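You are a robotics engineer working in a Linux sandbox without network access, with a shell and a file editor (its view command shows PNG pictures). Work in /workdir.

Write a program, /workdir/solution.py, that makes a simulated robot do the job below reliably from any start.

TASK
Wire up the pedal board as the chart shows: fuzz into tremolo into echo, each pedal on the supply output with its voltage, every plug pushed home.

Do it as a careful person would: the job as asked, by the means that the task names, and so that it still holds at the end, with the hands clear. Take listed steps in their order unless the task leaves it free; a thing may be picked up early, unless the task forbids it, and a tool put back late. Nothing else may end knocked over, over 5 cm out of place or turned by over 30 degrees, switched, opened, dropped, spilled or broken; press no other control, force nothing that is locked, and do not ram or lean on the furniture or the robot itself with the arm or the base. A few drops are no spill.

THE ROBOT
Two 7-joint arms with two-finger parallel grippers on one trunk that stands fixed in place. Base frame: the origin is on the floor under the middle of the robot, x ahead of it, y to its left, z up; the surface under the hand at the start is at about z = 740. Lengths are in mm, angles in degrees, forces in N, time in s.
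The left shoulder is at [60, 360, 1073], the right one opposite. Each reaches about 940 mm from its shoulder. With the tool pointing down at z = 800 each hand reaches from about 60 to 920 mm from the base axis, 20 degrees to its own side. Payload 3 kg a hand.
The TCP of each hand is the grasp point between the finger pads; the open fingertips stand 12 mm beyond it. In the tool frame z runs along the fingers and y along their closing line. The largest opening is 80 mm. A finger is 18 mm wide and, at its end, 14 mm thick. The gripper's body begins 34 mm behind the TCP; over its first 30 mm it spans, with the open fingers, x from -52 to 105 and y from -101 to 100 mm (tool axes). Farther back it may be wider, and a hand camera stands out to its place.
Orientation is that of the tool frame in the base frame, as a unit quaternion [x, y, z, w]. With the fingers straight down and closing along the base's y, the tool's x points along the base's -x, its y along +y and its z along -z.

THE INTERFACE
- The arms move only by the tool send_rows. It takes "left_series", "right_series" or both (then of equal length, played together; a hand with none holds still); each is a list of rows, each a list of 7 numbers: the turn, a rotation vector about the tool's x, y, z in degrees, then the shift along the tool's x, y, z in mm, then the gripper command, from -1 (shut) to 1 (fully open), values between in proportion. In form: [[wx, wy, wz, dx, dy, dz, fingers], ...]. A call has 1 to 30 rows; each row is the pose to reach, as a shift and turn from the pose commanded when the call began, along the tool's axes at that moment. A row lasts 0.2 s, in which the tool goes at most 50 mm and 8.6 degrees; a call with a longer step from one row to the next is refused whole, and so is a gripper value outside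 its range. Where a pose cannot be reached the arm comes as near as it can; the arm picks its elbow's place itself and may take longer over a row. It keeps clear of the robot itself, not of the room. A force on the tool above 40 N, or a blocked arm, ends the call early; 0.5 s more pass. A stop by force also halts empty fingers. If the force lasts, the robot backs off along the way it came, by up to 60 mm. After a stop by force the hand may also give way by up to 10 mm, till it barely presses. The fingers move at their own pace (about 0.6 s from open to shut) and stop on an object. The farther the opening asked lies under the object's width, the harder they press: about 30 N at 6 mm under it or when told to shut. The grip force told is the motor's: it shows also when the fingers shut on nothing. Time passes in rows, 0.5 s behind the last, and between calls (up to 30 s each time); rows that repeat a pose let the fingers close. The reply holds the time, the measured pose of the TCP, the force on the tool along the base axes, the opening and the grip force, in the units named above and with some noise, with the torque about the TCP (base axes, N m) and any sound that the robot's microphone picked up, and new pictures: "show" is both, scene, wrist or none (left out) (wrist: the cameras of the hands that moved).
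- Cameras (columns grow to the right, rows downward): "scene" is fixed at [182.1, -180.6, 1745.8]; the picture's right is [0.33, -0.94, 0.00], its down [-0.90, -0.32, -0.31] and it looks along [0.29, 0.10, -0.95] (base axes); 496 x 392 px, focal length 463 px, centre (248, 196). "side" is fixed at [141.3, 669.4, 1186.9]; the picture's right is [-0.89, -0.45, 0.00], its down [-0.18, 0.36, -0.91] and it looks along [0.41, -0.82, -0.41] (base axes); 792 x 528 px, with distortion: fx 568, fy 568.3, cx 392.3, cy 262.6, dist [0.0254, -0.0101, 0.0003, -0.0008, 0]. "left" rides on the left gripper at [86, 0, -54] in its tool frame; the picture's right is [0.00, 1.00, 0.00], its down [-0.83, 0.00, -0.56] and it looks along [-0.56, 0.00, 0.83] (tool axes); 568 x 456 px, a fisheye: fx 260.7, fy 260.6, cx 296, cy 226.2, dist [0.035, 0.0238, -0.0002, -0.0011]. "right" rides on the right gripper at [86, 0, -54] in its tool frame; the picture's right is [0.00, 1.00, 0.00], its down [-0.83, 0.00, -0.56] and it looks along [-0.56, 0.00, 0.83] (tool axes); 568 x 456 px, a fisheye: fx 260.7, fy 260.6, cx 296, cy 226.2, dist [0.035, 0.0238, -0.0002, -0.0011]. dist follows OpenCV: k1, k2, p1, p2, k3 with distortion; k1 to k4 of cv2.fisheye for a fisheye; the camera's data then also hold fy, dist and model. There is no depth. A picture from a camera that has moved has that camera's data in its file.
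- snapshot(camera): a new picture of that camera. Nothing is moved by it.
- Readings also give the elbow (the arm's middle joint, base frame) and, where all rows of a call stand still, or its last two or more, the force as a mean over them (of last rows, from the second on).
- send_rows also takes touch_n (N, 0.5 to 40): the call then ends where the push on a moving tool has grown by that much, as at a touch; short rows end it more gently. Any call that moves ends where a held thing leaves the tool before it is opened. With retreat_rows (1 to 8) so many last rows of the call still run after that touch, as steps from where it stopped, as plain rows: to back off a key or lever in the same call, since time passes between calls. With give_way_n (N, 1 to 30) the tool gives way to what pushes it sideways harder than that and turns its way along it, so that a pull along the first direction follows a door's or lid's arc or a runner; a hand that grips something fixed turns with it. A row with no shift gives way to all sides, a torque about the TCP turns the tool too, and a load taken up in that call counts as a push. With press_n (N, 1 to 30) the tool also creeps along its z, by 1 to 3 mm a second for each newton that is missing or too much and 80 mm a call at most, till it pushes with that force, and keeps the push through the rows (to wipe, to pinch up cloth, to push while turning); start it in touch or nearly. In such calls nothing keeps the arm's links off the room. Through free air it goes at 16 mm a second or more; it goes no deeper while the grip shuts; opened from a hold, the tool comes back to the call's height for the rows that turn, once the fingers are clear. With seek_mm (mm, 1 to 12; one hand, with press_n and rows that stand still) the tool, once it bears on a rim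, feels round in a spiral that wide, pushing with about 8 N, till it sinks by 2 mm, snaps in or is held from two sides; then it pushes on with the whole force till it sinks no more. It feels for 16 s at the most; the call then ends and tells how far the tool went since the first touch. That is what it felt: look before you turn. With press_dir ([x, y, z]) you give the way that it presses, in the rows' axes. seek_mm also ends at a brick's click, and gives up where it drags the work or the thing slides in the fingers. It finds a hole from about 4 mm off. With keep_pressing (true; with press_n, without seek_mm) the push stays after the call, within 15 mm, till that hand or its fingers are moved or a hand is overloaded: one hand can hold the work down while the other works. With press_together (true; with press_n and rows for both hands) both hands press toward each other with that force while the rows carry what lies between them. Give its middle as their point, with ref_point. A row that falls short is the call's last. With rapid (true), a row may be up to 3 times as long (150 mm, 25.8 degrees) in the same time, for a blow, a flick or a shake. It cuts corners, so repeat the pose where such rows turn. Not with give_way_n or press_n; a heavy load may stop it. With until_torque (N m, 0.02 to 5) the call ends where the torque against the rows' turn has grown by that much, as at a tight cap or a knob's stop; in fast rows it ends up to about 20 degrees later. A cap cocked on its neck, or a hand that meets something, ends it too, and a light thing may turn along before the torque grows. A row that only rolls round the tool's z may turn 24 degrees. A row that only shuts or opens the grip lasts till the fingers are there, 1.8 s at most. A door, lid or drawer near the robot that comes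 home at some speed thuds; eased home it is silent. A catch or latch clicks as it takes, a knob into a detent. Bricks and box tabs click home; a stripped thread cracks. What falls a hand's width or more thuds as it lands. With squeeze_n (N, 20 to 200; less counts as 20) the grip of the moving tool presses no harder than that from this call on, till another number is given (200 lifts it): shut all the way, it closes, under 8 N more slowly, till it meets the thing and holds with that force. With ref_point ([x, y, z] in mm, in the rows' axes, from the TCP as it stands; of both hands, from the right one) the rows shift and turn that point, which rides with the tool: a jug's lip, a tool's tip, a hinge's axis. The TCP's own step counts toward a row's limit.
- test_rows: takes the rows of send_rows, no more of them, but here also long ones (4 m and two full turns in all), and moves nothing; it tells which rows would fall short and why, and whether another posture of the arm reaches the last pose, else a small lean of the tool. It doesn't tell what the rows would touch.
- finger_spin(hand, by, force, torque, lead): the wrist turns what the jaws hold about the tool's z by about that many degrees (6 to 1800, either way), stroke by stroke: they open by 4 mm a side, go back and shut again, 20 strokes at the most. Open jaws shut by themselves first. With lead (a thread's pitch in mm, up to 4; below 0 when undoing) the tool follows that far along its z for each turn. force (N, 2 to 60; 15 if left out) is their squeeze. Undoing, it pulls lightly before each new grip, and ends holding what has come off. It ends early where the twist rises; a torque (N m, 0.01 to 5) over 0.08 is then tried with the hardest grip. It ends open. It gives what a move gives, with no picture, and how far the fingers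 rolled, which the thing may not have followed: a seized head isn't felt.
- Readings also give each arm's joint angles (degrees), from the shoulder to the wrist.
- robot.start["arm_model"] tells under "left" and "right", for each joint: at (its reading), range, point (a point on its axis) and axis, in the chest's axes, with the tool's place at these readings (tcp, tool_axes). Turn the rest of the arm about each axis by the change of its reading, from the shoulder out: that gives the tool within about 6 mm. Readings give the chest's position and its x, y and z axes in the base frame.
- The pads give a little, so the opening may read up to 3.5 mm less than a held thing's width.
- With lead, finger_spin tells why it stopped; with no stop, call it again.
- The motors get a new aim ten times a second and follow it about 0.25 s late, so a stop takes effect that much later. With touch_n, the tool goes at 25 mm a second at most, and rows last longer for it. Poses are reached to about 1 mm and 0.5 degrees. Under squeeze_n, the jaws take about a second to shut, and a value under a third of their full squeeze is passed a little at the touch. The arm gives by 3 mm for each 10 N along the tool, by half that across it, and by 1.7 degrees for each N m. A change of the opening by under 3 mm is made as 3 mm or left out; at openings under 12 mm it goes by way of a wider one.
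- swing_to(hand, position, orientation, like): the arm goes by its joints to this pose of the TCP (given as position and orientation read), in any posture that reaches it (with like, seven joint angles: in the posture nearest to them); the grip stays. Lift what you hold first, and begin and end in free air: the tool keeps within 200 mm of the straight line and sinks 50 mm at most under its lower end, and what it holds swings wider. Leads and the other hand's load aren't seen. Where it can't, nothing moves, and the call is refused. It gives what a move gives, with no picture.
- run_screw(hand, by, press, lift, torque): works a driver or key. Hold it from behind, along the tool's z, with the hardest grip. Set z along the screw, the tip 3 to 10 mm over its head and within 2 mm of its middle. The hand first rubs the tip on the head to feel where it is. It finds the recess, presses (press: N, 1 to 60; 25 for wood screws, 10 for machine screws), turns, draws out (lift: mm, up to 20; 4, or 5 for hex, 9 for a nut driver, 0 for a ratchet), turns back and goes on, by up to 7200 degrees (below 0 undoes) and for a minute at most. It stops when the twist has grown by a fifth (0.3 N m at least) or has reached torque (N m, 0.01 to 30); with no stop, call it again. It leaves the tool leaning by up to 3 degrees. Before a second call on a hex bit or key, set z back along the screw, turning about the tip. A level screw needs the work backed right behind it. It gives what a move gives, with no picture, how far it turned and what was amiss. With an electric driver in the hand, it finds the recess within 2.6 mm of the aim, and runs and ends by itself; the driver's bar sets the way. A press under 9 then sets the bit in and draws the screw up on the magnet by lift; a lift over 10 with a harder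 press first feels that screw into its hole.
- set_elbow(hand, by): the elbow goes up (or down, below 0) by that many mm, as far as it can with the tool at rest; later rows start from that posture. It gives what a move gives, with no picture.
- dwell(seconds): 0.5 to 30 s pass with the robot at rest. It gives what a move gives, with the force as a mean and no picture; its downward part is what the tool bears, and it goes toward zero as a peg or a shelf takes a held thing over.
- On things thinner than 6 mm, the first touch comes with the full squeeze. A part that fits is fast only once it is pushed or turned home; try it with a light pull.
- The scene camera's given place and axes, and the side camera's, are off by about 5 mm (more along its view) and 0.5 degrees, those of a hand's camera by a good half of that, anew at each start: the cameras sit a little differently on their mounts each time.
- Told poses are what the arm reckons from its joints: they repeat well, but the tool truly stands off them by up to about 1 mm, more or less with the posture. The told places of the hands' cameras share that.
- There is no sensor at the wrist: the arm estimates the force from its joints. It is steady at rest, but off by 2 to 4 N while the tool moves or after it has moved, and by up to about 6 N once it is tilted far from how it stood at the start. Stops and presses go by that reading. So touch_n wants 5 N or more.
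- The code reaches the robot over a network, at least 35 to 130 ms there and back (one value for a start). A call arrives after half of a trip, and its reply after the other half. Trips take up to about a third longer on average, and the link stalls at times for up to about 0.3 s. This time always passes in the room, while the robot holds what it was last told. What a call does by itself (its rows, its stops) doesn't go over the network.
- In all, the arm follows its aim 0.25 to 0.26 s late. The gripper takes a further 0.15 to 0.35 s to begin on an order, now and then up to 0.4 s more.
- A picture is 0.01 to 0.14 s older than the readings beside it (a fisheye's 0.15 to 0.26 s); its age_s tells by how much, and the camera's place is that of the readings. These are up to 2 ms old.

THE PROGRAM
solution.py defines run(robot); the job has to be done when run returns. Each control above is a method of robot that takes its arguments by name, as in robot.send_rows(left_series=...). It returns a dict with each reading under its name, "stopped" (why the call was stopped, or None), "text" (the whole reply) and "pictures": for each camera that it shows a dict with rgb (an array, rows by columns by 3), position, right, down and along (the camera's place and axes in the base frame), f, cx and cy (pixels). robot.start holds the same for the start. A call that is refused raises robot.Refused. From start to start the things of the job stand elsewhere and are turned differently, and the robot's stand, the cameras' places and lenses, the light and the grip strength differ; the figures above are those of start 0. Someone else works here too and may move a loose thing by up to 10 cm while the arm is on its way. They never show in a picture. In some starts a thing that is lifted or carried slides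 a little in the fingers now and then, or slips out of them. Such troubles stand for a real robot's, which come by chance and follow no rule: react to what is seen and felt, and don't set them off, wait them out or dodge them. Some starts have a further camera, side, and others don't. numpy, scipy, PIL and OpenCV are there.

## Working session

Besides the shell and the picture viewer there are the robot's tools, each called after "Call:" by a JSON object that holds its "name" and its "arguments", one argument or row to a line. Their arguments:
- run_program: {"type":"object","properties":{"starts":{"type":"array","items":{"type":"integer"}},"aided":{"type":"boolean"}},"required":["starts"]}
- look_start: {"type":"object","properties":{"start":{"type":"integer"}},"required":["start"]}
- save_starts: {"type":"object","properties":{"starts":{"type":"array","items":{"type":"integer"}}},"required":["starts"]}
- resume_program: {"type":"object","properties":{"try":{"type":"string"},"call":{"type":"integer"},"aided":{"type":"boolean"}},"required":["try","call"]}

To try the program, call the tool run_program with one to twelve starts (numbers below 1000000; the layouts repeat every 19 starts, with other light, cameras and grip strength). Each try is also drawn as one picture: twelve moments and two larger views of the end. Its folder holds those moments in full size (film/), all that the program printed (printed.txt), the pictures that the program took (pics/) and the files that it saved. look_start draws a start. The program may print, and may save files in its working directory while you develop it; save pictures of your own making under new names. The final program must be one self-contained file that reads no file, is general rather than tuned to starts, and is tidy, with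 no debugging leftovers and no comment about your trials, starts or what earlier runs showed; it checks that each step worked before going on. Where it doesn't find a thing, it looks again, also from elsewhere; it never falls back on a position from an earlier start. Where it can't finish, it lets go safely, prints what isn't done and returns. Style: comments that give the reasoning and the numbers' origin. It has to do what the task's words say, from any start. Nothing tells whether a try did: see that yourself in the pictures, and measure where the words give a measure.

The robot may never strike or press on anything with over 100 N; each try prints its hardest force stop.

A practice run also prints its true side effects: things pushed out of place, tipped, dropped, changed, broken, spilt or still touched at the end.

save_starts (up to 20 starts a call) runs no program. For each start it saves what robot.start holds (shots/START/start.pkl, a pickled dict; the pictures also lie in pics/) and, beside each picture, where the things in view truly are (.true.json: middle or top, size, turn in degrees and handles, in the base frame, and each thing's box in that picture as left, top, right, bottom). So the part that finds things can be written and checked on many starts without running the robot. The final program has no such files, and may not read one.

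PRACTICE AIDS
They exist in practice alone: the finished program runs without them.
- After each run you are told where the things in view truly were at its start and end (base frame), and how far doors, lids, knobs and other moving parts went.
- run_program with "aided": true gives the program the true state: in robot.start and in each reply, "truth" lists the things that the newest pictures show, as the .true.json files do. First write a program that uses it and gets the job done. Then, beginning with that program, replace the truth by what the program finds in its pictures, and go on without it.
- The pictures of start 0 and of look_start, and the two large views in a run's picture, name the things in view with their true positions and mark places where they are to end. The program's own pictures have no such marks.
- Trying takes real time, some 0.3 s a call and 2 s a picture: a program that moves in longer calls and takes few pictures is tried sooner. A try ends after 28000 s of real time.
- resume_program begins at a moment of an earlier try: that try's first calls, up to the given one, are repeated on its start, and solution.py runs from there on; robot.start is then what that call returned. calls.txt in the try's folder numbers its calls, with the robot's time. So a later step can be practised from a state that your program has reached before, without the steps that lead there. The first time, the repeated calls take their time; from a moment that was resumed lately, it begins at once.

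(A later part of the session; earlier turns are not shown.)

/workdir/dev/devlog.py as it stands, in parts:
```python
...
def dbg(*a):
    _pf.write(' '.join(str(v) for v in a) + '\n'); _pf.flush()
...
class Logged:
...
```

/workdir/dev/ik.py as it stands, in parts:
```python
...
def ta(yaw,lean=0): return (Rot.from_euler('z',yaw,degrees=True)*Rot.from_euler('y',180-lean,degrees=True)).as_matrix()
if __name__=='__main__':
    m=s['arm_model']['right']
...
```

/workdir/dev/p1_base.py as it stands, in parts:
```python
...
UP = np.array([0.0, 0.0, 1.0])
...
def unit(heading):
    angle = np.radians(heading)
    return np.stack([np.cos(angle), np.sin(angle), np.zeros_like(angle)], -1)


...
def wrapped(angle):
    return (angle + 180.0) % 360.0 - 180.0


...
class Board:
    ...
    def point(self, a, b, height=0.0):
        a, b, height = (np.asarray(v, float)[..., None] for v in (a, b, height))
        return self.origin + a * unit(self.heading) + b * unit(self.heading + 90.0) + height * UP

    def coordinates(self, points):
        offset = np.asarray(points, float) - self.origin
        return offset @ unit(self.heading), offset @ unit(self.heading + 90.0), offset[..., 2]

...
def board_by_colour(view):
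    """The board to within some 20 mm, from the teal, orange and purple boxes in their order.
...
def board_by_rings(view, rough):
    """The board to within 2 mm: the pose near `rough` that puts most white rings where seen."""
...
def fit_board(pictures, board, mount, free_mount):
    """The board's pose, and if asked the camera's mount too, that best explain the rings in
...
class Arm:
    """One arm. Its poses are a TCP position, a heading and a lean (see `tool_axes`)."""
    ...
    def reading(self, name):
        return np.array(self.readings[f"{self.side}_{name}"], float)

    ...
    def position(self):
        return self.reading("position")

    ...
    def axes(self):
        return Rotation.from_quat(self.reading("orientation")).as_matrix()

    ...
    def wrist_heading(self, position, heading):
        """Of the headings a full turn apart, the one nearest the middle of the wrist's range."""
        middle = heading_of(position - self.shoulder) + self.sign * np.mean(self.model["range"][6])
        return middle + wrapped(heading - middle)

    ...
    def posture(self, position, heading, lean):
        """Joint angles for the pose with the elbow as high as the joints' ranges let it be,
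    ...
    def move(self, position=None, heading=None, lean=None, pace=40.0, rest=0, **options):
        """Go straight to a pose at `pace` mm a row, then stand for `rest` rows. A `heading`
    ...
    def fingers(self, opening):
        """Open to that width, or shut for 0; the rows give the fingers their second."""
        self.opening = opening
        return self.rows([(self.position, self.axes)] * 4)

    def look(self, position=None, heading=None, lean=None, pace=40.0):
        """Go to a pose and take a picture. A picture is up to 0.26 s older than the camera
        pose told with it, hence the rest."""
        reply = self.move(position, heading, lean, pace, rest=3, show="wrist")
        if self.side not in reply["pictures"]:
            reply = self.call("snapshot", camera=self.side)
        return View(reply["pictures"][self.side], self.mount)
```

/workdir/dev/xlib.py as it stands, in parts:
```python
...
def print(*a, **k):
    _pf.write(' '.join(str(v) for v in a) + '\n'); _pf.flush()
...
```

```bash
cd /workdir && cat dev/devlog.py && cat dev/tab2.py && cat dev/t_board.py && ls shots/0 shots/0/pics
```

```text
# ---- development only ----
import pickle as _pickle, time as _time, builtins as _b
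_pf = open('out.txt', 'w')
def dbg(*a):
    _pf.write(' '.join(str(v) for v in a) + '\n'); _pf.flush()
np.set_printoptions(precision=1, suppress=True, linewidth=200)
class Logged:
    def __init__(s, robot):
        s._r = robot; s.start = robot.start; s.Refused = robot.Refused; s.n = 0; s.k = 0; s.tag = ''; s.last = dict(robot.start); s.extra = {}
        s.f = open('log.pks', 'wb')
    def __getattr__(s, name):
        def f(**kw):
            r = getattr(s._r, name)(**kw)
            if name != 'test_rows':
                s.n += 1
                s.last.update(r)
                if r.get('pictures'):
                    _pickle.dump((s.tag, s.n, {k: v for k, v in s.last.items() if k != 'arm_model'}, dict(s.extra)), s.f); s.f.flush(); s.k += len(r['pictures'])
                if r.get('stopped') or r.get('heard'): dbg('      call', s.n, name, 't', r['clock'], r.get('heard', ''), '|', (r.get('stopped') or '')[:130])
            return r
        return f
import json,glob,pickle,numpy as np
for i in range(19):
    seen={}
    for f in glob.glob(f'shots/{i}/pics/*.true.json'):
        for t in json.load(open(f))['things']:
            seen[(t['name'],tuple(t['centre']))]=t
    B=[t for t in seen.values() if t['name']=='pedal board']
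    if not B: continue
    B=B[0]; y=np.radians(B['yaw']+90); f=np.array([np.cos(y),np.sin(y)]); l=np.array([-f[1],f[0]]); O=np.array(B['centre'][:2])-64*f
    print(i,np.round(O),B['yaw']+90,end=': ')
    out=[]
    for k,t in seen.items():
        if 'plug' in t['name']:
            d=np.array(t['centre'][:2])-O; out.append((t['name'][0],round(d@f),round(d@l),round((t['yaw']-90-B['yaw']-90+180)%360-180)))
    print(' '.join('%s(%d,%d,%d)'%o for o in sorted(out,key=lambda o:(o[0],o[2]<-200,-o[1]))))
from p1_base import *
import pickle,time
L=pickle.load(open('../runs/003_start0/log.pkl','rb'))
for H in ('left','right'):
    P=[r['pictures'][H] for t,r in L if H in r['pictures']]
    t=time.time(); b=board_by_colour(View(P[0],np.zeros(6))); print(b,time.time()-t)
    t=time.time(); b=board_by_rings(View(P[11],np.zeros(6)),b); print(b,time.time()-t)
    t=time.time(); print(fit_board(P,b,np.zeros(6),True),time.time()-t)
class R: start=pickle.load(open('../shots/0/start.pkl','rb'))
for side in ('left','right'):
    a=Arm(R,dict(R.start),side); print(a.heading,a.lean)
    t=time.time()
    for p,h,l in (([450,200,753],90,0),([450,200,753],120,0),([450,200,753],135,0),([480,-50,753],115,0),([284,-433,753],163,0),([284,-433,753],163,20),([630,220,788],2,0),([630,220,788],2,10),([630,220,788],2,20),([450,-400,753],225,0)):
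        q=a.posture(np.array(p,float),h,l); print(p,h,l,None if q is None else q.round())
    print(time.time()-t)
shots/0:
pics
start.pkl

shots/0/pics:
000_left.json
000_left.png
000_left.true.json
000_right.json
000_right.png
000_right.true.json
000_scene.json
000_scene.png
000_scene.true.json
000_side.json
000_side.png
000_side.true.json
```

```bash
cd /workdir && python3 dev/tab2.py; cat dev/xlib.py; cat dev/e5.py; cat shots/0/pics/000_scene.true.json | head -c 2500
```

```text
0 [548. -10.] 4.0: b(-31,139,83) b(-79,141,83) b(-169,-382,170) b(-176,-421,170) b(-225,-338,-168) b(-234,-299,-168) r(-49,251,91) r(-89,250,91) r(-158,248,86) r(-199,249,90)
1 [ 668. -132.] -6.0: b(-63,84,118) b(-99,65,118) b(-123,-477,-175) b(-126,-438,-171) b(-162,-355,153) b(-181,-390,153) r(-140,111,92) r(-181,107,96) r(-216,135,83) r(-258,136,87)
2 [ 677. -101.] 8.0: b(-47,120,61) b(-82,139,61) b(-142,-369,-180) b(-143,-409,-180) b(-216,-307,-167) b(-225,-267,-167) r(-115,162,82) r(-157,167,82) r(-199,172,69) r(-237,187,69)
3 [631.  29.] -5.0: b(-74,88,115) b(-111,71,115) b(-37,-453,-2) b(-40,-491,177) b(-192,-443,179) b(-192,-404,179) r(-144,52,90) r(-186,48,95) r(-218,-41,81) r(-260,-37,85)
4 [568. -42.] 6.0: b(-53,55,101) b(-93,47,101) b(-237,-327,176) b(-240,-367,176) b(-252,-422,149) b(-273,-456,149) r(-92,178,65) r(-132,194,70) r(-208,53,103) r(-243,43,101)
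5 [606. -39.] 1.0: b(-32,235,116) b(-68,216,116) b(-97,-357,-166) b(-101,-434,-164) b(-107,-319,-166) b(-112,-396,-164) r(-113,134,86) r(-155,135,89) r(-156,235,95) r(-198,232,95)
7 [614. -56.] 0.0: b(-55,-23,73) b(-93,-11,73) b(-180,-339,171) b(-186,-379,171) b(-199,-484,-178) b(-200,-444,-178) r(-91,220,114) r(-128,204,114) r(-206,67,112) r(-243,52,112)
8 [548. -80.] 1.0: b(-56,26,92) b(-96,25,92) b(-81,-444,-173) b(-86,-404,-173) b(-182,-369,-170) b(-190,-330,-170) r(-106,125,87) r(-146,126,89) r(-187,138,88) r(-228,137,91)
9 [ 644. -164.] 4.0: b(-79,78,84) b(-118,83,97) b(-142,-399,179) b(-142,-359,179) b(-154,-310,-170) b(-161,-270,-171) r(-72,170,76) r(-112,174,74) r(-118,294,97) r(-157,289,97)
10 [669. -28.] 9.0: b(-83,227,112) b(-132,220,121) b(-107,-261,143) b(-130,-293,143) b(-270,-342,157) b(-285,-379,157) r(-49,286,80) r(-88,295,78) r(-141,91,68) r(-180,102,74)
11 [572. -72.] 2.0: b(-64,90,108) b(-102,77,108) b(-132,-322,173) b(-138,-362,173) b(-145,-470,-155) b(-161,-433,-155) r(-177,-2,77) r(-217,121,-106) r(-218,5,80) r(-255,131,-106)
12 [513. -84.] 5.0: b(-42,98,72) b(-80,110,73) b(-251,-398,-168) b(-256,-476,-178) b(-257,-436,-178) b(-260,-359,-168) r(-104,10,79) r(-133,195,70) r(-151,11,85) r(-172,207,73)
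13 [ 549. -103.] -4.0: b(-114,115,-103) b(-123,91,-62) b(-39,-366,173) b(-44,-406,173) b(-151,-332,177) b(-154,-371,177) r(-103,230,117) r(-139,212,111) r(-184,130,89) r(-226,128,92)
14 [650.  55.] 2.0: b(-77,123,108) b(-132,89,131) b(-125,-453,179) b(-141,-420,-136) b(-276,-359,160) b(-289,-397,161) r(-58,206,88) r(-97,207,92) r(-205,121,67) r(-242,136,70)
15 [652.   7.] -3.0: b(-56,158,95) b(-96,155,95) b(-134,-429,-172) b(-140,-389,-172) b(-170,-350,-169) b(-178,-310,-169) r(-150,232,105) r(-154,127,99) r(-178,122,96) r(-189,221,105)
16 [571.  93.] -5.0: b(-65,58,93) b(-105,57,93) b(-61,-474,-138) b(-88,-444,-138) b(-197,-392,-152) b(-216,-357,-152) r(-100,182,95) r(-140,179,96) r(-182,136,109) r(-221,122,110)
17 [634. -55.] -4.0: b(-68,95,125) b(-100,72,125) b(-124,-345,-173) b(-129,-305,-173) b(-229,-389,175) b(-232,-429,175) r(-148,62,105) r(-160,50,99) r(-170,192,82) r(-210,198,82)
18 [504.  83.] -2.0: b(-93,-25,83) b(-132,-19,83) b(-190,-405,164) b(-191,-485,165) b(-201,-444,164) b(-202,-524,165) r(-116,74,92) r(-156,71,93) r(-202,29,83) r(-244,30,87)
import numpy as np, cv2, pickle, time
from scipy.spatial.transform import Rotation as Rot

def tool_axes(yaw, lean=0.0):
    """yaw: heading of the tool's -x; lean: fingers tilt towards that heading."""
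    return (Rot.from_euler('z', yaw, degrees=True) * Rot.from_euler('y', 180 - lean, degrees=True)).as_matrix()

KNOWN = ('stopped', 'text', 'clock', 'chest position', 'chest axes', 'truth', 'pictures', 'stops so far', 'taken', 'heard', 'arm_model')
class X:
    def __init__(s, robot):
        s.robot = robot; s.r = robot.start; s.grip = {h: min(1, s.r[h + '_opening'] / 40 - 1) for h in ('left', 'right')}
        s.log = []; s.n = 0
    def take(s, r, tag=''):
        s.r = dict(s.r); s.r.pop('heard', None); s.r.update(r)
        if r.get('pictures'):
            s.log.append((tag, {k: v for k, v in s.r.items() if k != 'arm_model'}))
        return r
    def save(s):
        pickle.dump(s.log, open('log.pkl', 'wb'))
    def pose(s, h):
        return np.array(s.r[h + '_position'], float), Rot.from_quat(s.r[h + '_orientation']).as_matrix()
    def say(s, h, tag):
        r = s.r
        print(tag, 't', r['clock'], 'p', r[h + '_position'], 'F', r[h + '_wrist_force'], 'T', r[h + '_ft_torque'], 'open', r[h + '_opening'], r[h + '_grasp_force'], (r.get('stopped') or '')[:70], r.get('heard', ''), flush=True)
    def move(s, h, p=None, R=None, grip=None, step=45, turn=8, hold=0, tag='', **kw):
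        p0, R0 = s.pose(h)
        p = p0 if p is None else np.array(p, float); R = R0 if R is None else R
        if grip is not None: s.grip[h] = grip
        while True:
            p0, R0 = s.pose(h)
            d = R0.T @ (p - p0); w = Rot.from_matrix(R0.T @ R).as_rotvec(degrees=True)
            n = int(max(1, np.ceil(np.linalg.norm(d) / step), np.ceil(np.linalg.norm(w) / turn)))
            rows = [list(w * k / n) + list(d * k / n) + [s.grip[h]] for k in range(1, n + 1)]
            rows += [rows[-1]] * hold
            last = len(rows) <= 30
            k2 = dict(kw)
            if not last: k2.pop('show', None)
            r = s.take(s.robot.send_rows(**{h + '_series': [[float(v) for v in q] for q in rows[:30]]}, **k2), tag)
            if last or r['stopped']: break
        s.say(h, tag)
        return r
    def truth(s, name):
        s.snap('scene')
        print('   truth', [(t['centre'], t.get('yaw'), t.get('tilt')) for t in s.r['truth'] if t['name'] in name and (t['centre'][2] > 765)])
    def snap(s, cam, tag=''):
        return s.take(s.robot.snapshot(camera=cam), tag)
_pf = open('out.txt', 'w')
def print(*a, **k):
    _pf.write(' '.join(str(v) for v in a) + '\n'); _pf.flush()
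def U(a): return np.array([np.cos(np.radians(a)), np.sin(np.radians(a)), 0])
Z = np.array([0, 0, 1.])
def look_at(cam, target, up):
    """tool pose with the camera at cam looking at target; tool's x roughly along up"""
    al = np.array(target, float) - cam; al /= np.linalg.norm(al)
    r = np.cross(al, up); r /= np.linalg.norm(r); d = np.cross(al, r)
    A = np.array([[0, 1, 0], [-0.8262, 0, -0.5634], [-0.5634, 0, 0.8262]])
    R = np.array([r, d, al]).T @ A
    return cam - R @ [86, 0, -54], R
def run(robot):
    x = X(robot)
    def J(h): print('     ', x.r[h + '_joint angles'], x.r[h + '_elbow'])
    x.move('left', [420, 100, 1050], tool_axes(0), grip=-0.65, hold=3)
    for yaw, d in ((0, 260), (-90, 260)):
        x.move('left', [420, 100, 1050], tool_axes(yaw), hold=3)
        x.move('right', [420, -200, 1020], tool_axes(90, 0))
        x.move('right', [420, -100 if yaw == 0 else -60, 1050], tool_axes(90, 45), hold=3, show='wrist', tag='hand'); J('right')
        x.move('right', [420, -200, 1020], tool_axes(90, 0))
    x.move('right', [450, -450, 1000], tool_axes(0, 0))
    x.move('left', [420, 100, 950], tool_axes(0))
    for p in ([450, 200, 850], [480, -50, 850]):
        for yaw in (0, 60, 90, 105, 120, 135, 150, 90, 0):
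            x.move('left', p, tool_axes(yaw, 10), tag='L%d' % yaw); J('left')
            print('      yaw err', np.round(Rot.from_matrix(x.pose('left')[1].T @ tool_axes(yaw, 10)).as_rotvec(degrees=True), 1))
    x.move('left', [350, 500, 1000], tool_axes(0))
    for p in ([500, 100, 850], [600, 180, 850], [630, 220, 850], [660, 240, 850], [500, 0, 850]):
        x.move('right', p, tool_axes(0, 10), tag='R'); J('right')
    x.snap('side')
    for yaw in (90, 170, 200, 220, 240, 170, 90, 0):
        x.move('right', [450, -400, 850], tool_axes(yaw, 10), tag='R%d' % yaw); J('right')
        print('      yaw err', np.round(Rot.from_matrix(x.pose('right')[1].T @ tool_axes(yaw, 10)).as_rotvec(degrees=True), 1))
    x.save()
{"time_s": 0.0, "things": [{"name": "red patch lead", "centre": [476.0, 98.0, 743.0], "corners": [[445.0, 202.0, 746.0], [472.0, 8.0, 742.0], [505.0, 12.0, 744.0], [485.0, 205.0, 746.0]], "top_z": 746.0, "box": [132, 157, 220, 193]}, {"name": "red patch plug", "centre": [442.0, 233.0, 746.0], "size": [13.0, 13.0, 68.0], "yaw": -175.0, "tilt": 90, "foot_top_z": [738.0, 754.0], "box": [104, 166, 132, 175]}, {"name": "red patch plug", "centre": [482.0, 237.0, 746.0], "size": [13.0, 13.0, 68.0], "yaw": -175.0, "tilt": 90, "foot_top_z": [738.0, 754.0], "box": [110, 150, 137, 159]}, {"name": "red patch lead", "centre": [364.0, 89.0, 744.0], "corners": [[334.0, 192.0, 746.0], [356.0, 1.0, 742.0], [394.0, 5.0, 742.0], [374.0, 195.0, 746.0]], "top_z": 746.0, "box": [115, 202, 205, 241]}, {"name": "red patch plug", "centre": [332.0, 224.0, 746.0], "size": [13.0, 13.0, 68.0], "yaw": -176.0, "tilt": 90, "foot_top_z": [737.0, 755.0], "box": [87, 210, 115, 220]}, {"name": "red patch plug", "centre": [373.0, 226.0, 747.0], "size": [13.0, 13.0, 68.0], "yaw": 180.0, "tilt":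 91, "foot_top_z": [737.0, 757.0], "box": [94, 192, 122, 204]}, {"name": "black power lead", "centre": [540.0, -428.0, 742.0], "corners": [[427.0, -405.0, 745.0], [423.0, -445.0, 745.0], [634.0, -447.0, 742.0], [634.0, -406.0, 742.0]], "top_z": 745.0, "box": [384, 184, 417, 275]}, {"name": "black power plug", "centre": [402.0, -443.0, 745.0], "size": [10.0, 10.0, 48.0], "yaw": -96.0, "tilt": 90, "foot_top_z": [739.0, 751.0], "box": [394, 274, 403, 295]}, {"name": "black power plug", "centre": [406.0, -403.0, 745.0], "size": [10.0, 10.0, 48.0], "yaw": -96.0, "tilt": 90, "foot_top_z": [739.0, 751.0], "box": [376, 267, 386, 287]}, {"name": "black power lead", "centre": [462.0, -304.0, 742.0], "corners": [[356.0, -319.0, 745.0], [367.0, -357.0, 745.0], [547.0, -292.0, 742.0], [534.0, -255.0, 742.0]], "top_z": 745.0, "box": [326, 198, 358, 286]}, {"name": "black power plug", "centre": [347.0, -363.0, 745.0], "size": [10.0, 10.0, 48.0], "yaw": -74.0, "tilt": 90, "foot_top_z": [739.0, 751.0], "box": [353, 286, 358, 309]}, {"name": "black power plug", "centre": [336.0, -325.0, 745.0], "size": [10.0, 10.0, 48.0], "yaw": -74.0, "tilt": 90, "foot_top_z": [739.0, 751.0], "box": [334, 285, 339, 307]}, {"name": "black power lead", "centre": [481.0, -11.0, 744.0], "corners": [[458.0, 103.0, 745.0], [465.0, -107.0, 742.0], [506.0, -103.0, 742.0], [507.0, 105.0, 745.0]], "top_z": 748.0, "box": [173, 163, 267, 211]}, {"na
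```

View /workdir/start0/pics/000_side.png

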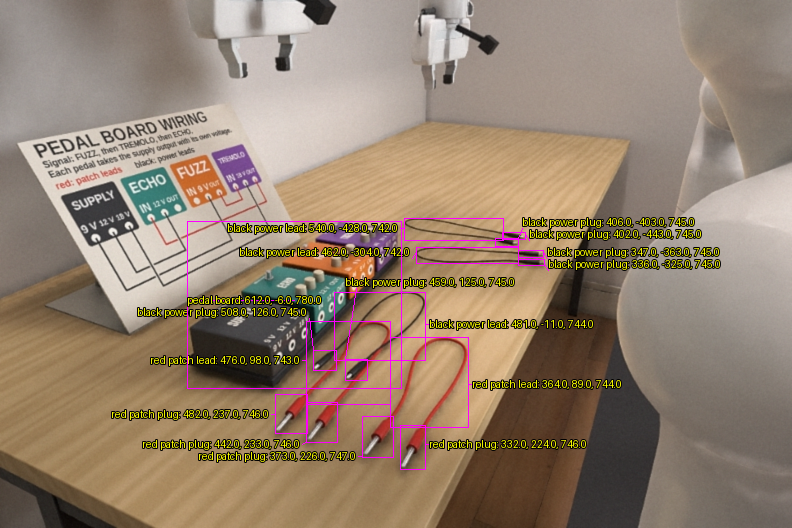

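View /workdir/start0/pics/000_scene.png

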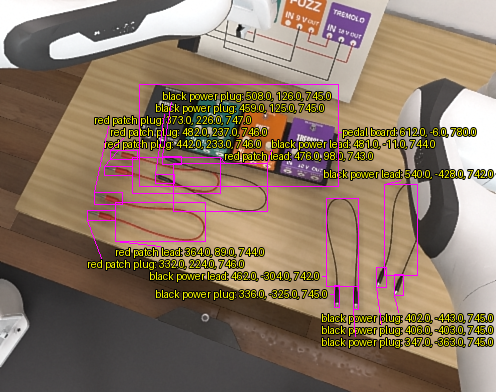

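```bash
cd /workdir && cat dev/e2.py | head -30; python3 - <<'E'
import pickle,numpy as np
from scipy.spatial.transform import Rotation as R
for i in range(19):
    s=pickle.load(open(f'shots/{i}/start.pkl','rb'))
    print(i,[ (np.round(s[h+'_position']).astype(int).tolist(), np.round(s[h+'_orientation'],1).tolist(), round(s[h+'_opening'])) for h in ('left','right')], list(s['pictures']))
print(s['arm_model']['right']['range'], s['arm_model']['left']['range'])
E
```

```text
def run(robot):
    x = X(robot); h = 'left'
    O = np.array([547.6, -6.6, 780]); yaw = 4.3; f = U(yaw); l = U(yaw + 90)
    lean = 10
    # table touch
    x.move(h, [400, 320, 800], tool_axes(90, lean), grip=-0.3)
    x.move(h, [400, 320, 762], hold=2)
    x.move(h, [400, 320, 740], step=2, touch_n=5, tag='touch')
    x.move(h, [400, 320, 800])
    g = np.array([373, 226, 753.]) - 11 * U(90)
    x.move(h, g + 50 * Z, tool_axes(90, lean), hold=3, show='wrist', tag='above')
    x.move(h, g, step=15, hold=3, show='wrist', tag='at')
    x.move(h, grip=-1, hold=5, show='wrist', tag='shut')
    x.move(h, g + 50 * Z, hold=3, show='wrist', tag='lifted')
    j = O + 86 * l
    x.move(h, j - 80 * f + 60 * Z, tool_axes(yaw, lean), step=20, turn=5, hold=3, show='wrist', tag='carried')
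    x.move(h, j - 55 * f + 6.5 * Z, hold=3, show='wrist', tag='pre')
    x.move(h, j - 50 * f + 6.5 * Z, hold=3, show='wrist', tag='pre')
    x.snap('side')
    for d in range(46, 8, -3):
        r = x.move(h, j - d * f + 6.5 * Z, hold=2, tag='in%d' % d, **({'show': 'wrist'} if d in (43, 31, 19) else {}))
        if r['stopped'] or np.linalg.norm(r[h + '_wrist_force']) > 25: break
    print(r['text'])
    x.snap('left', 'end'); x.snap('side')
    x.move(h, grip=-0.5, hold=5, show='wrist', tag='open')
    p, R = x.pose(h)
    x.move(h, p + 60 * Z, hold=3, show='wrist', tag='up')
    x.snap('side'); x.snap('scene')
    x.save()
0 [([639, 41, 1112], [-0.0, 1.0, 0.0, 0.0], 80), ([565, -400, 1052], [0.0, 1.0, 0.0, 0.0], 80)] ['scene', 'right', 'left', 'side']
1 [([408, -44, 1074], [0.0, 1.0, 0.0, 0.0], 80), ([433, -420, 1113], [0.0, 1.0, 0.0, -0.0], 80)] ['scene', 'right', 'left', 'side']
2 [([525, -20, 1028], [0.0, 1.0, 0.0, 0.0], 80), ([380, -383, 1079], [0.0, 1.0, 0.0, 0.0], 80)] ['scene', 'right', 'left', 'side']
3 [([482, 58, 1008], [0.0, 1.0, 0.0, 0.0], 80), ([425, -418, 1066], [0.0, 1.0, 0.0, -0.0], 80)] ['scene', 'right', 'left', 'side']
4 [([483, -41, 1017], [0.0, 1.0, 0.0, 0.0], 80), ([416, -552, 1112], [-0.0, 1.0, 0.0, 0.0], 80)] ['scene', 'right', 'left', 'side']
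5 [([406, 62, 1109], [-0.0, 1.0, 0.0, -0.0], 80), ([433, -407, 1013], [0.0, 1.0, 0.0, 0.0], 80)] ['scene', 'right', 'left', 'side']
6 [([678, 104, 1085], [0.0, 1.0, 0.0, 0.0], 80), ([520, -397, 1042], [-0.0, 1.0, 0.0, 0.0], 80)] ['scene', 'right', 'left', 'side']
7 [([573, -31, 1063], [0.0, 1.0, 0.0, 0.0], 80), ([412, -402, 1113], [-0.0, 1.0, 0.0, 0.0], 80)] ['scene', 'right', 'left', 'side']
8 [([668, 19, 1026], [-0.0, 1.0, 0.0, 0.0], 80), ([437, -526, 1056], [0.0, 1.0, 0.0, 0.0], 80)] ['scene', 'right', 'left', 'side']
9 [([407, -51, 1063], [0.0, 1.0, 0.0, 0.0], 80), ([333, -408, 1067], [0.0, 1.0, 0.0, 0.0], 80)] ['scene', 'right', 'left', 'side']
10 [([484, 38, 1017], [-0.0, 1.0, 0.0, 0.0], 80), ([524, -402, 1039], [-0.0, 1.0, 0.0, 0.0], 80)] ['scene', 'right', 'left', 'side']
11 [([561, 25, 1049], [-0.0, 1.0, 0.0, 0.0], 80), ([399, -512, 1065], [-0.0, 1.0, 0.0, 0.0], 80)] ['scene', 'right', 'left', 'side']
12 [([409, -35, 1064], [-0.0, 1.0, 0.0, 0.0], 80), ([69, -780, 1078], [0.0, 1.0, 0.0, 0.0], 80)] ['scene', 'right', 'left', 'side']
13 [([604, -36, 1089], [0.0, 1.0, 0.0, 0.0], 80), ([323, -410, 1066], [0.0, 1.0, 0.0, 0.0], 80)] ['scene', 'right', 'left', 'side']
14 [([482, 52, 1025], [0.0, 1.0, 0.0, 0.0], 80), ([504, -340, 1035], [0.0, 1.0, 0.0, 0.0], 80)] ['scene', 'right', 'left', 'side']
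15 [([658, 144, 1016], [0.0, 1.0, 0.0, 0.0], 80), ([461, -374, 1021], [0.0, 1.0, 0.0, -0.0], 80)] ['scene', 'right', 'left', 'side']
16 [([501, 140, 1068], [-0.0, 1.0, 0.0, -0.0], 80), ([600, -307, 1059], [0.0, 1.0, 0.0, 0.0], 80)] ['scene', 'right', 'left', 'side']
17 [([407, 56, 1068], [0.0, 1.0, 0.0, 0.0], 80), ([509, -414, 1030], [0.0, 1.0, 0.0, -0.0], 80)] ['scene', 'right', 'left', 'side']
18 [([407, 48, 1083], [-0.0, 1.0, 0.0, -0.0], 80), ([442, -380, 1051], [0.0, 1.0, 0.0, 0.0], 80)] ['scene', 'right', 'left', 'side']
[[-164.0, 164.0], [-99.0, 99.0], [-164.0, 164.0], [6.0, 174.0], [-164.0, 164.0], [-33.0, 179.0], [-209.0, 119.0]] [[-164.0, 164.0], [-99.0, 99.0], [-164.0, 164.0], [6.0, 174.0], [-164.0, 164.0], [-33.0, 179.0], [-209.0, 119.0]]
```

```bash
cd /workdir && cat > dev/e6.py <<'E'


CALIBRATION_VIEWS = ((-90, 0, 130, 0, 10), (-70, 110, 110, 0, 0), (-70, -110, 110, 0, 0), (-90, 130, 120, -35, 10),
                     (-90, -130, 120, 35, 10), (-120, 0, 100, 0, 25), (-40, 0, 150, 0, -10))
def park(arm):
    arm.move(arm.position * [1, 1, 0] + UP * max(arm.position[2], 1000), pace=40)
    arm.move(np.array([380, arm.sign * 620, 1050.]), 0, 0, pace=48)
def calibrate(robot, arm, board):
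    pics = []
    for a, b, h, yaw, lean in CALIBRATION_VIEWS:
        p = board.point(a, b, h)
        if arm.posture(p, board.heading + yaw, lean) is None: dbg('skip', a, b); continue
        robot.tag = 'cal'
        v = arm.look(p, board.heading + yaw, lean)
        if not pics: board = board_by_rings(v, board)
        pics.append(v.picture)
    arm.board, arm.mount, n, miss = fit_board(pics, board, arm.mount, True)
    robot.extra[arm.side] = (arm.board.origin, arm.board.heading, arm.mount)
    dbg(arm.side, arm.board, np.round(arm.mount * 100), n, round(miss, 3), arm.reading('joint angles'))
def plugs(robot):
    return [t for t in robot.last['truth'] if 'plug' in t['name']]
def run(robot):
    robot = Logged(robot); readings = dict(robot.start)
    L, Rr = Arm(robot, readings, 'left'), Arm(robot, readings, 'right')
    park(Rr)
    robot.tag = 'overview'
    v = L.look(np.array([450, 0, 1000.]), 0, 0)
    board = board_by_colour(v); dbg(board)
    calibrate(robot, L, board); board = L.board
    known = {}
    def survey(arm, a, b, h=190, lean=-25):
        robot.tag = 'survey'
        p = board.point(a, b, h)
        if arm.posture(p, board.heading, lean) is None: dbg('skip survey', a, b); return
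        arm.look(p, board.heading, lean); dbg('survey', a, b, arm.position, arm.reading('joint angles'))
        for t in plugs(robot): known[tuple(t['centre'])] = t
    def close(arm, t, carry):
        c = np.array(t['centre'], float); h = t['yaw'] - 90
        if wrapped(h - (90 if c[1] - board.origin[1] > -180 else 180)) ** 2 > 90 ** 2: h += 180
        red = 'red' in t['name']
        g = c * [1, 1, 0] + UP * (arm.board.origin[2] + 13.5) + unit(h) * (-12 if red else 0)
        h = arm.wrist_heading(g, h)
        q = arm.posture(g, h, 0)
        dbg('plug', t['name'], c, h, q)
        if q is None: return
        arm.move(arm.position * [1, 1, 0] + UP * 900)
        arm.move(g * [1, 1, 0] + UP * 900, h, 0)
        robot.tag = 'close'; arm.look(g + UP * 90 + unit(h) * 50, h, -10)
        near = min(plugs(robot), key=lambda u: np.linalg.norm(np.array(u['centre']) - c))
        dbg('  now', near['centre'], near['yaw'] - 90, arm.reading('joint angles'))
        if np.linalg.norm(np.array(near['centre']) - c) > 3: dbg('MOVED', [(u['centre'], u['yaw'] - 90) for u in plugs(robot)]); return
        if not carry or board.coordinates(c)[0] > -112 and c[1] - board.origin[1] > -180: return
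        arm.opening = 30
        robot.tag = 'above'; arm.look(g + UP * 40, h, 0)
        near = min(plugs(robot), key=lambda u: np.linalg.norm(np.array(u['centre']) - c))
        if np.linalg.norm(np.array(near['centre']) - c) > 3: dbg('MOVED2', [(u['centre'], u['yaw'] - 90) for u in plugs(robot)]); arm.fingers(80); return
        arm.move(g + UP * 8, pace=15, rest=1)
        arm.move(g - UP * 8, pace=2, touch_n=5); dbg('  touch', arm.position, arm.reading('wrist_force'))
        arm.move(g, rest=2); dbg('  at', arm.position, arm.reading('wrist_force'))
        robot.tag = 'at'; arm.look()
        arm.fingers(0); robot.tag = 'shut'; arm.look()
        def state(tag):
            near = min(plugs(robot), key=lambda u: np.linalg.norm(np.array(u['centre']) - arm.position))
            dbg('  ', tag, readings['clock'], arm.axes.T @ (np.array(near['centre']) - arm.position), round(wrapped(near['yaw'] - 90 - arm.heading)), near['tilt'], arm.reading('opening'), arm.reading('grasp_force'))
        state('shut')
        robot.tag = 'held'
        arm.look(g + UP * 60, pace=20); state('lift')
        for k in range(2):
            arm.look(g + UP * 70 - unit(h) * 60, h - 40, pace=20); state('carry')
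            arm.look(g + UP * 60, h, pace=20); state('back')
        arm.move(g + UP * 1, pace=15); arm.fingers(30); arm.move(g + UP * 100); arm.fingers(80)
    survey(L, -60, 200); survey(L, -60, 0)
    reds = sorted([t for t in known.values() if 'red' in t['name']], key=lambda t: board.coordinates(t['centre'])[0])
    blacks = [t for t in known.values() if 'black' in t['name'] and board.coordinates(t['centre'])[1] > -150]
    for t in blacks[:1]: close(L, t, False)
    if reds: close(L, reds[0], True)
    park(L)
    Rr.move(np.array([450, -100, 1000.]), 0, 0)
    calibrate(robot, Rr, board)
    known.clear()
    survey(Rr, -60, 100); survey(Rr, -60, -150); survey(Rr, -100, -400)
    blacks = sorted([t for t in known.values() if 'black' in t['name'] and board.coordinates(t['centre'])[1] < -200], key=lambda t: -t['centre'][0])
    for t in blacks[:1]: close(Rr, t, True)
    Rr.move(Rr.position * [1, 1, 0] + UP * 930); survey(Rr, -100, -400)
    park(Rr)
E
cat dev/p1_base.py dev/devlog.py dev/e6.py > solution.py && python3 -c "import ast;ast.parse(open('solution.py').read())"
```

```text
(no output)
```

Call:
{"name": "run_program", "arguments": {
  "starts": [0,1],
  "aided": true
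}}

```text
start 0: the program ran to its end; ended at 162 s after 72 calls; force stops 0; side effects: none; picture: runs/008_start0/film.png
truly, at the start (base frame, mm): red patch lead middle [476.0, 98.0, 743.0]; red patch plug middle [442.0, 233.0, 746.0], turned -175.0 degrees; red patch plug middle [482.0, 237.0, 746.0], turned -175.0 degrees; red patch lead middle [364.0, 89.0, 744.0]; red patch plug middle [332.0, 224.0, 746.0], turned -176.0 degrees; red patch plug middle [373.0, 226.0, 747.0], turned 180.0 degrees; black power lead middle [540.0, -428.0, 742.0]; black power plug middle [402.0, -443.0, 745.0], turned -96.0 degrees; black power plug middle [406.0, -403.0, 745.0], turned -96.0 degrees; black power lead middle [462.0, -304.0, 742.0]; black power plug middle [347.0, -363.0, 745.0], turned -74.0 degrees; black power plug middle [336.0, -325.0, 745.0], turned -74.0 degrees; black power lead middle [481.0, -11.0, 744.0]; black power plug middle [459.0, 125.0, 745.0], turned 177.0 degrees; black power plug middle [508.0, 126.0, 745.0], turned 177.0 degrees; pedal board middle [612.0, -6.0, 780.0], turned -86.0 degrees
truly, at the end (base frame, mm): red patch lead middle [476.0, 98.0, 743.0]; red patch plug middle [442.0, 233.0, 746.0], turned -175.0 degrees; red patch plug middle [482.0, 237.0, 746.0], turned -175.0 degrees; red patch lead middle [356.0, 88.0, 744.0]; red patch plug middle [333.0, 224.0, 746.0], turned -178.0 degrees; red patch plug middle [376.0, 226.0, 747.0], turned 175.0 degrees; black power lead middle [540.0, -432.0, 742.0]; black power plug middle [402.0, -443.0, 745.0], turned -96.0 degrees; black power plug middle [406.0, -404.0, 745.0], turned -96.0 degrees; black power lead middle [462.0, -304.0, 742.0]; black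 power plug middle [347.0, -363.0, 745.0], turned -74.0 degrees; black power plug middle [336.0, -325.0, 745.0], turned -74.0 degrees; black power lead middle [481.0, -11.0, 744.0]; black power plug middle [459.0, 125.0, 745.0], turned 177.0 degrees; black power plug middle [508.0, 126.0, 745.0], turned 177.0 degrees

start 1: the program ran to its end; ended at 167 s after 74 calls; force stops 0; side effects: none; picture: runs/008_start1/film.png
truly, at the start (base frame, mm): red patch lead middle [524.0, -144.0, 744.0]; red patch plug middle [500.0, -7.0, 746.0], turned -180.0 degrees; red patch plug middle [541.0, -7.0, 747.0], turned 176.0 degrees; red patch lead middle [428.0, -109.0, 744.0]; red patch plug middle [426.0, 30.0, 746.0], turned 171.0 degrees; red patch plug middle [468.0, 24.0, 747.0], turned 167.0 degrees; black power lead middle [632.0, -567.0, 743.0]; black power plug middle [496.0, -594.0, 745.0], turned -91.0 degrees; black power plug middle [497.0, -555.0, 745.0], turned -87.0 degrees; black power lead middle [568.0, -550.0, 743.0]; black power plug middle [448.0, -501.0, 745.0], turned -123.0 degrees; black power plug middle [470.0, -468.0, 745.0], turned -123.0 degrees; black power lead middle [647.0, -176.0, 742.0]; black power plug middle [577.0, -57.0, 745.0], turned -158.0 degrees; black power plug middle [614.0, -42.0, 745.0], turned -158.0 degrees; pedal board middle [732.0, -139.0, 780.0], turned -96.0 degrees
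truly, at the end (base frame, mm): red patch lead middle [524.0, -144.0, 744.0]; red patch plug middle [500.0, -7.0, 746.0], turned -180.0 degrees; red patch plug middle [541.0, -7.0, 747.0], turned 176.0 degrees; red patch lead middle [420.0, -107.0, 744.0]; red patch plug middle [428.0, 30.0, 747.0], turned 166.0 degrees; red patch plug middle [470.0, 22.0, 747.0], turned 162.0 degrees; black power lead middle [630.0, -558.0, 743.0]; black power plug middle [496.0, -594.0, 745.0], turned -91.0 degrees; black power plug middle [495.0, -555.0, 745.0], turned -82.0 degrees; black power lead middle [568.0, -549.0, 743.0]; black power plug middle [446.0, -502.0, 745.0], turned -120.0 degrees; black power plug middle [469.0, -468.0, 745.0], turned -123.0 degrees; black power lead middle [647.0, -176.0, 742.0]; black power plug middle [577.0, -57.0, 745.0], turned -158.0 degrees; black power plug middle [614.0, -42.0, 745.0], turned -158.0 degrees
```

```bash
cd /workdir; cat runs/008_start0/out.txt runs/008_start1/out.txt; cat > dev/lg.py <<'E'
import pickle,glob,sys,numpy as np,cv2
def load(run):
    out=[]
    with open(f'/workdir/runs/{run}/log.pks','rb') as f:
        while True:
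            try: out.append(pickle.load(f))
            except EOFError: break
    return out
def pic(e): return next(iter(e[2]['pictures'].values()))
def side(e): return next(iter(e[2]['pictures']))
def sheet(ims,cols=3,scale=1.0,name='a'):
    h=max(i.shape[0] for i in ims); w=max(i.shape[1] for i in ims)
    ims=[cv2.copyMakeBorder(i if i.ndim==3 else np.dstack([i]*3),0,h-i.shape[0],0,w-i.shape[1],cv2.BORDER_CONSTANT) for i in ims]
    while len(ims)%cols: ims.append(np.zeros_like(ims[0]))
    S=np.vstack([np.hstack(ims[i:i+cols]) for i in range(0,len(ims),cols)])
    if scale!=1: S=cv2.resize(S,None,fx=scale,fy=scale,interpolation=cv2.INTER_AREA)
    cv2.imwrite(f'/workdir/view/{name}.png',S[...,::-1])
if __name__=='__main__':
    L=load(sys.argv[1])
    if len(sys.argv)<3: print([(i,e[0],side(e)[0],e[1]) for i,e in enumerate(L)]); sys.exit()
    ims=[]
    for i in map(int,sys.argv[2].split(',')):
        im=np.ascontiguousarray(pic(L[i])['rgb'][::-1,::-1] if side(L[i]) in('left','right') else pic(L[i])['rgb']); cv2.putText(im,f'{i} {L[i][0]}',(5,20),0,0.6,(255,255,0),2); ims.append(im)
    sheet(ims,int(sys.argv[3]) if len(sys.argv)>3 else 3,float(sys.argv[4]) if len(sys.argv)>4 else 1)
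E
python3 dev/lg.py 008_start0
```

```text
Board(origin=array([560.2,  -9.7, 740. ]), heading=np.float64(4.5))
left Board(origin=array([547.5,  -7.1, 739.8]), heading=np.float64(4.3794883579539485)) [114.  74.  61.  17.   0. -41.] 68 0.123 [ 26.5  23.3  12.3 114.7   2.4  49.9  41.3]
survey -60 200 [472.5 187.4 930. ] [ 11.6   7.3   7.5 129.5   9.8  66.4  18.1]
survey -60 0 [487.3 -11.7 929.5] [ 22.6  24.2  14.9 106.3  11.2  69.9  35.9]
plug black power plug [459. 125. 745.] 86.99999999999999 [ 34.7  26.6  -3.  141.5   6.4  12.  112.7]
  now [459.0, 125.0, 745.0] 87.0 [ 20.3   8.7   4.7 149.3  25.5  20.3  87.9]
plug red patch plug [332. 224. 746.] 94.0 [ 28.3  17.4   3.5 167.3  12.6  -4.8 113.1]
  now [332.0, 224.0, 746.0] -266.0 [-11.6 -13.3  41.5 173.5  58.1  20.3  68.2]
      call 21 send_rows t 43.8  | stopped in row 7 (left hand): the force on the tool changed by as much as was asked; the commanded pose now lies on the row's line
  touch [332.6 212.2 752.5] [ 0.1 -0.3  0.8]
  at [332.8 211.7 753. ] [ 0.3 -0.7  0.7]
   shut 49.6 [-12.2  -0.1   7.2] 0 90 11.8 29.9
   lift 51.9 [-11.5   0.2   6.9] 0 90 11.8 29.6
   carry 55.1 [-11.8   0.5   6.6] 0 90 11.8 30.6
   back 58.5 [-11.8   0.2   7.3] 0 90 11.8 30.6
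   carry 61.9 [-11.4  -0.2   7.2] 0 90 11.8 29.7
   back 65.3 [-11.2   0.4   7.2] 0 89 11.8 30.3
right Board(origin=array([546.8,  -6.4, 740.4]), heading=np.float64(4.4428486164023795)) [ 49.  41. 200.  -3.  25.  12.] 68 0.152 [ 12.5  23.9  25.6 116.2  -6.4  51.   36.8]
survey -60 100 [479.8  88.2 930.3] [18.4 35.  29.  93.3  0.3 74.5 41. ]
survey -60 -150 [ 498.8 -161.6  930.8] [ -0.1  14.   22.6 121.1   2.3  69.8  17.3]
survey -100 -400 [ 478.  -413.5  930.1] [-14.5   4.5   9.1 133.   -5.5  67.3  -6.6]
plug black power plug [ 406. -403.  745.] 174.00000000000003 [  -7.1   18.8   -0.   161.5   -0.    -0.3 -181.1]
  now [406.0, -403.0, 745.0] -186.0 [  31.4  -13.4  -56.1  173.6  -58.3   10.  -141.3]
      call 54 send_rows t 124.3  | stopped in row 7 (right hand): the force on the tool changed by as much as was asked; the commanded pose now lies on the row's lin
  touch [ 405.4 -403.1  753. ] [-1.6  0.9  4.8]
  at [ 406.2 -402.5  754.2] [-0.6  0.1  1.3]
   shut 130.4 [-1.1 -0.5  9. ] 0 90 8.6 29.8
   lift 132.2 [-0.9  0.1  8.5] 0 90 8.6 29.8
   carry 135.4 [-1.4  0.3  9.1] 2 90 8.6 29.9
   back 138.6 [-1.1  0.3  9. ] 1 90 8.6 30.1
   carry 141.8 [-1.4  0.4  8.4] 1 90 8.6 30.5
   back 145.1 [-0.4  0.6  9.1] 0 90 8.6 29.9
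survey -100 -400 [ 478.9 -413.8  929.8] [-104.   -39.2   94.9  131.2   31.1   75.4  -37.3]
Board(origin=array([ 690.7, -125.6,  740. ]), heading=np.float64(-9.0))
left Board(origin=array([ 668.8, -128. ,  739.5]), heading=np.float64(-5.941648959933376)) [138. -56.  76.  14.   8. -28.] 67 0.109 [34.9 55.8  7.8 57.9 -1.2 75.2 34. ]
survey -60 200 [629.   77.4 929.2] [18.5 38.9  7.3 80.6  3.5 84.4 18.1]
skip survey -60 0
plug black power plug [577. -57. 745.] -248.0 [  32.4   47.6    6.9   97.5   -8.8   35.4 -203.8]
  now [577.0, -57.0, 745.0] -248.0 [ -10.1   41.    46.   115.5  -43.1   32.6 -185.6]
plug red patch plug [426.  30. 746.] 81.00000000000003 [ 62.1  31.1 -15.  133.6  25.7  17.9 105.6]
  now [426.0, 30.0, 746.0] 81.0 [ 62.2  13.5 -22.  143.4  37.   22.8  87.5]
      call 23 send_rows t 53.9  | stopped in row 8 (left hand): the force on the tool changed by as much as was asked; the commanded pose now lies on the row's line
  touch [423.7  17.9 752.6] [-0.4  0.6  1.8]
  at [424.5  18.  752.4] [-0.5  0.2  1.3]
   shut 59.8 [-12.2  -0.7   5.4] 0 90 11.8 33.3
   lift 61.8 [-11.9  -0.5   5.8] 0 90 11.8 32.8
   carry 65.0 [-12.2   0.1   6.1] 0 90 11.8 33.0
   back 68.2 [-12.3  -0.6   6.4] -1 90 11.8 33.1
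   carry 71.4 [-12.2  -0.5   5.4] 0 90 11.8 32.4
   back 74.7 [-12.   -0.7   5.5] -1 91 11.8 32.7
right Board(origin=array([ 668.7, -127. ,  739.7]), heading=np.float64(-5.8956444463975854)) [  35. -216.  -54.   34.    7.  -22.] 67 0.08 [  9.5  29.5  13.3 104.5  -2.6  55.5  28.8]
survey -60 100 [618.9 -23.1 930.4] [14.6 41.1 17.1 79.   3.3 81.8 34.3]
survey -60 -150 [ 592.7 -270.8  929.4] [ -1.8  22.5  10.3 107.4   2.2  74.6  13.9]
survey -100 -400 [ 529.5 -515.7  928.5] [-16.   15.6  -0.7 117.5  -4.6  71.8  -8.7]
plug black power plug [ 497. -555.  745.] 183.0 [ -27.9   27.8    2.9  138.6   -5.7   13.7 -202.9]
  now [497.0, -555.0, 745.0] -177.0 [ -73.7   10.3   42.5  154.9   -7.1    9.7 -207.9]
      call 56 send_rows t 128.8  | stopped in row 6 (right hand): the force on the tool changed by as much as was asked; the commanded pose now lies on the row's lin
  touch [ 497.  -554.9  754.8] [ 0.7 -0.7  3.8]
  at [ 497.  -554.9  754.5] [ 0.  -0.4  6.9]
   shut 134.6 [-0.5  1.1  8.6] 8 87 8.4 33.3
   lift 136.4 [-1.1  0.8  9.3] 8 87 8.4 32.8
   carry 139.7 [-0.2  0.4  9. ] 8 87 8.4 33.2
   back 142.9 [-0.6  0.6  8.5] 8 87 8.4 33.0
   carry 146.3 [-0.5  0.7  9. ] 9 86 8.4 32.9
   back 149.5 [-0.6  0.6  9.1] 8 87 8.4 33.4
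survey -100 -400 [ 528.2 -514.8  929.7] [-50.   18.4  35.2 117.6 -14.6  73.1  -0.7]
[(0, 'overview', 'l', 3), (1, 'cal', 'l', 4), (2, 'cal', 'l', 5), (3, 'cal', 'l', 6), (4, 'cal', 'l', 7), (5, 'cal', 'l', 8), (6, 'cal', 'l', 9), (7, 'cal', 'l', 10), (8, 'survey', 'l', 11), (9, 'survey', 'l', 12), (10, 'close', 'l', 15), (11, 'close', 'l', 18), (12, 'above', 'l', 19), (13, 'at', 'l', 23), (14, 'shut', 'l', 25), (15, 'held', 'l', 26), (16, 'held', 'l', 27), (17, 'held', 'l', 28), (18, 'held', 'l', 29), (19, 'held', 'l', 30), (20, 'cal', 'r', 38), (21, 'cal', 'r', 39), (22, 'cal', 'r', 40), (23, 'cal', 'r', 41), (24, 'cal', 'r', 42), (25, 'cal', 'r', 43), (26, 'cal', 'r', 44), (27, 'survey', 'r', 45), (28, 'survey', 'r', 46), (29, 'survey', 'r', 47), (30, 'close', 'r', 51), (31, 'above', 'r', 52), (32, 'at', 'r', 56), (33, 'shut', 'r', 58), (34, 'held', 'r', 59), (35, 'held', 'r', 60), (36, 'held', 'r', 61), (37, 'held', 'r', 62), (38, 'held', 'r', 63), (39, 'survey', 'r', 70)]
```

```bash
cd /workdir && python3 dev/lg.py 008_start0 8,10,12,15,29,34
```

```text
(no output)
```

View /workdir/view/a.png

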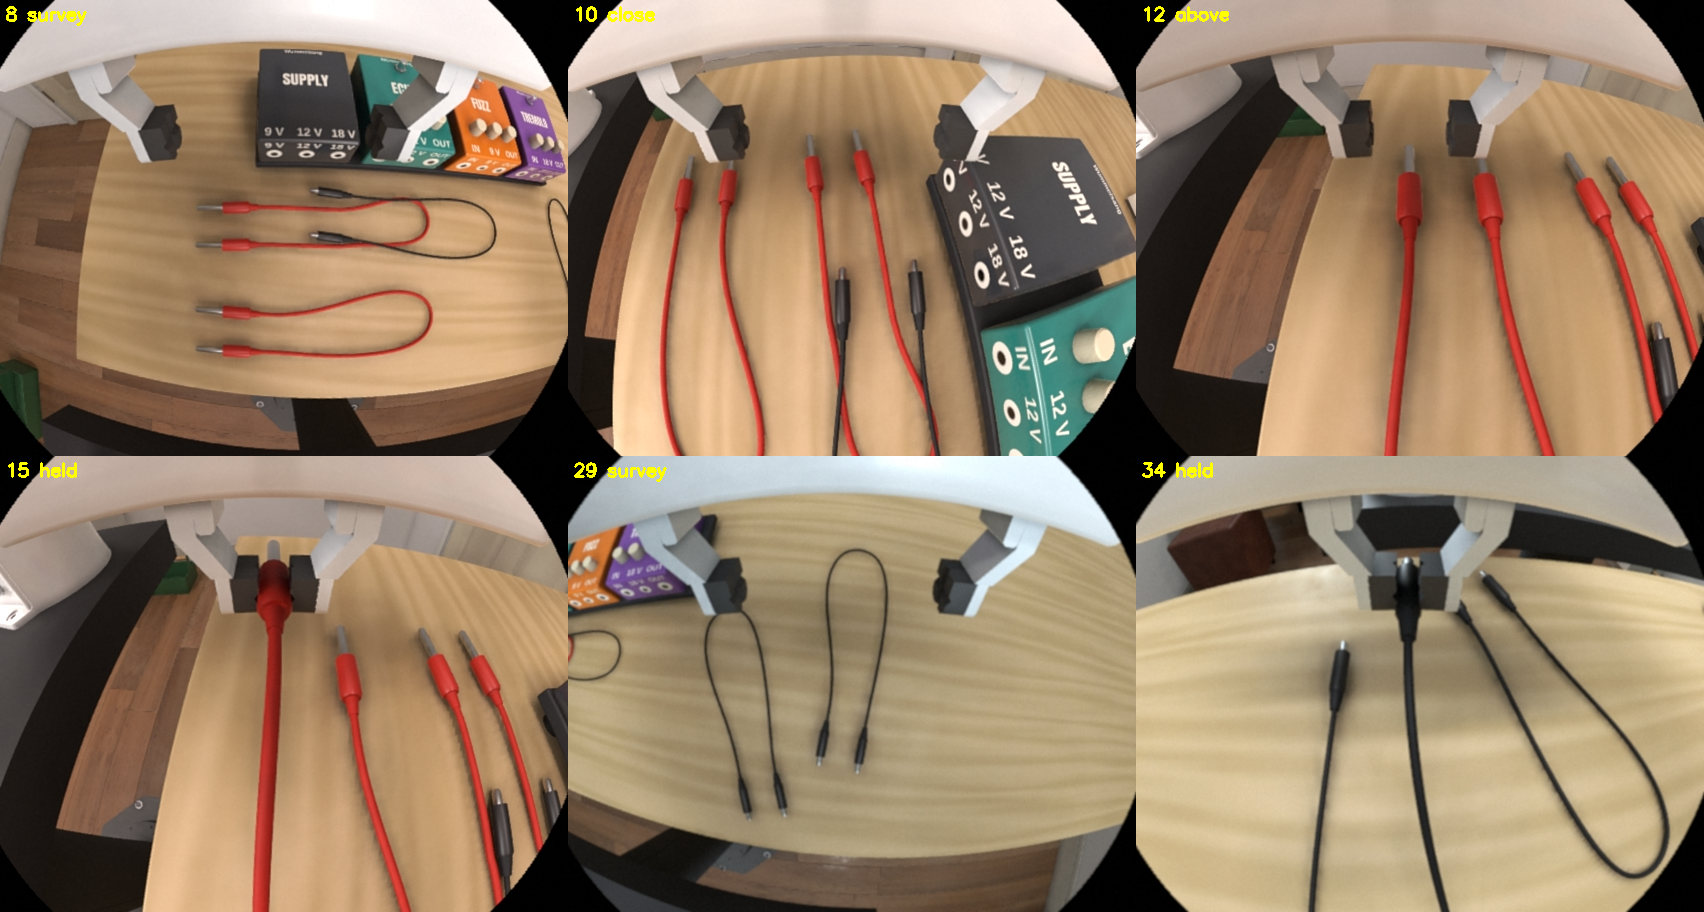

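```bash
cd /workdir && python3 - <<'E'
import sys; sys.path.insert(0,'dev')
from lg import *
L=load('008_start1'); print([(i,e[0]) for i,e in enumerate(L)][28:])
ims=[]
for i in (30,31,32,33):
    im=pic(L[i])['rgb'][::-1,::-1][30:260,160:390]; ims.append(cv2.resize(im,None,fx=2,fy=2,interpolation=cv2.INTER_CUBIC)); print(L[i][2]['right_orientation'],L[i][2]['right_position'])
sheet(ims,4)
E
```

```text
[(28, 'survey'), (29, 'close'), (30, 'above'), (31, 'at'), (32, 'shut'), (33, 'held'), (34, 'held'), (35, 'held'), (36, 'held'), (37, 'held'), (38, 'survey')]
[1.0, 0.025, 0.003, 0.002] [497.3, -554.8, 793.5]
[1.0, 0.026, 0.001, 0.002] [497.0, -554.8, 754.7]
[1.0, 0.028, 0.001, 0.001] [497.4, -553.9, 754.6]
[1.0, 0.026, 0.001, 0.002] [496.0, -556.1, 811.3]
```

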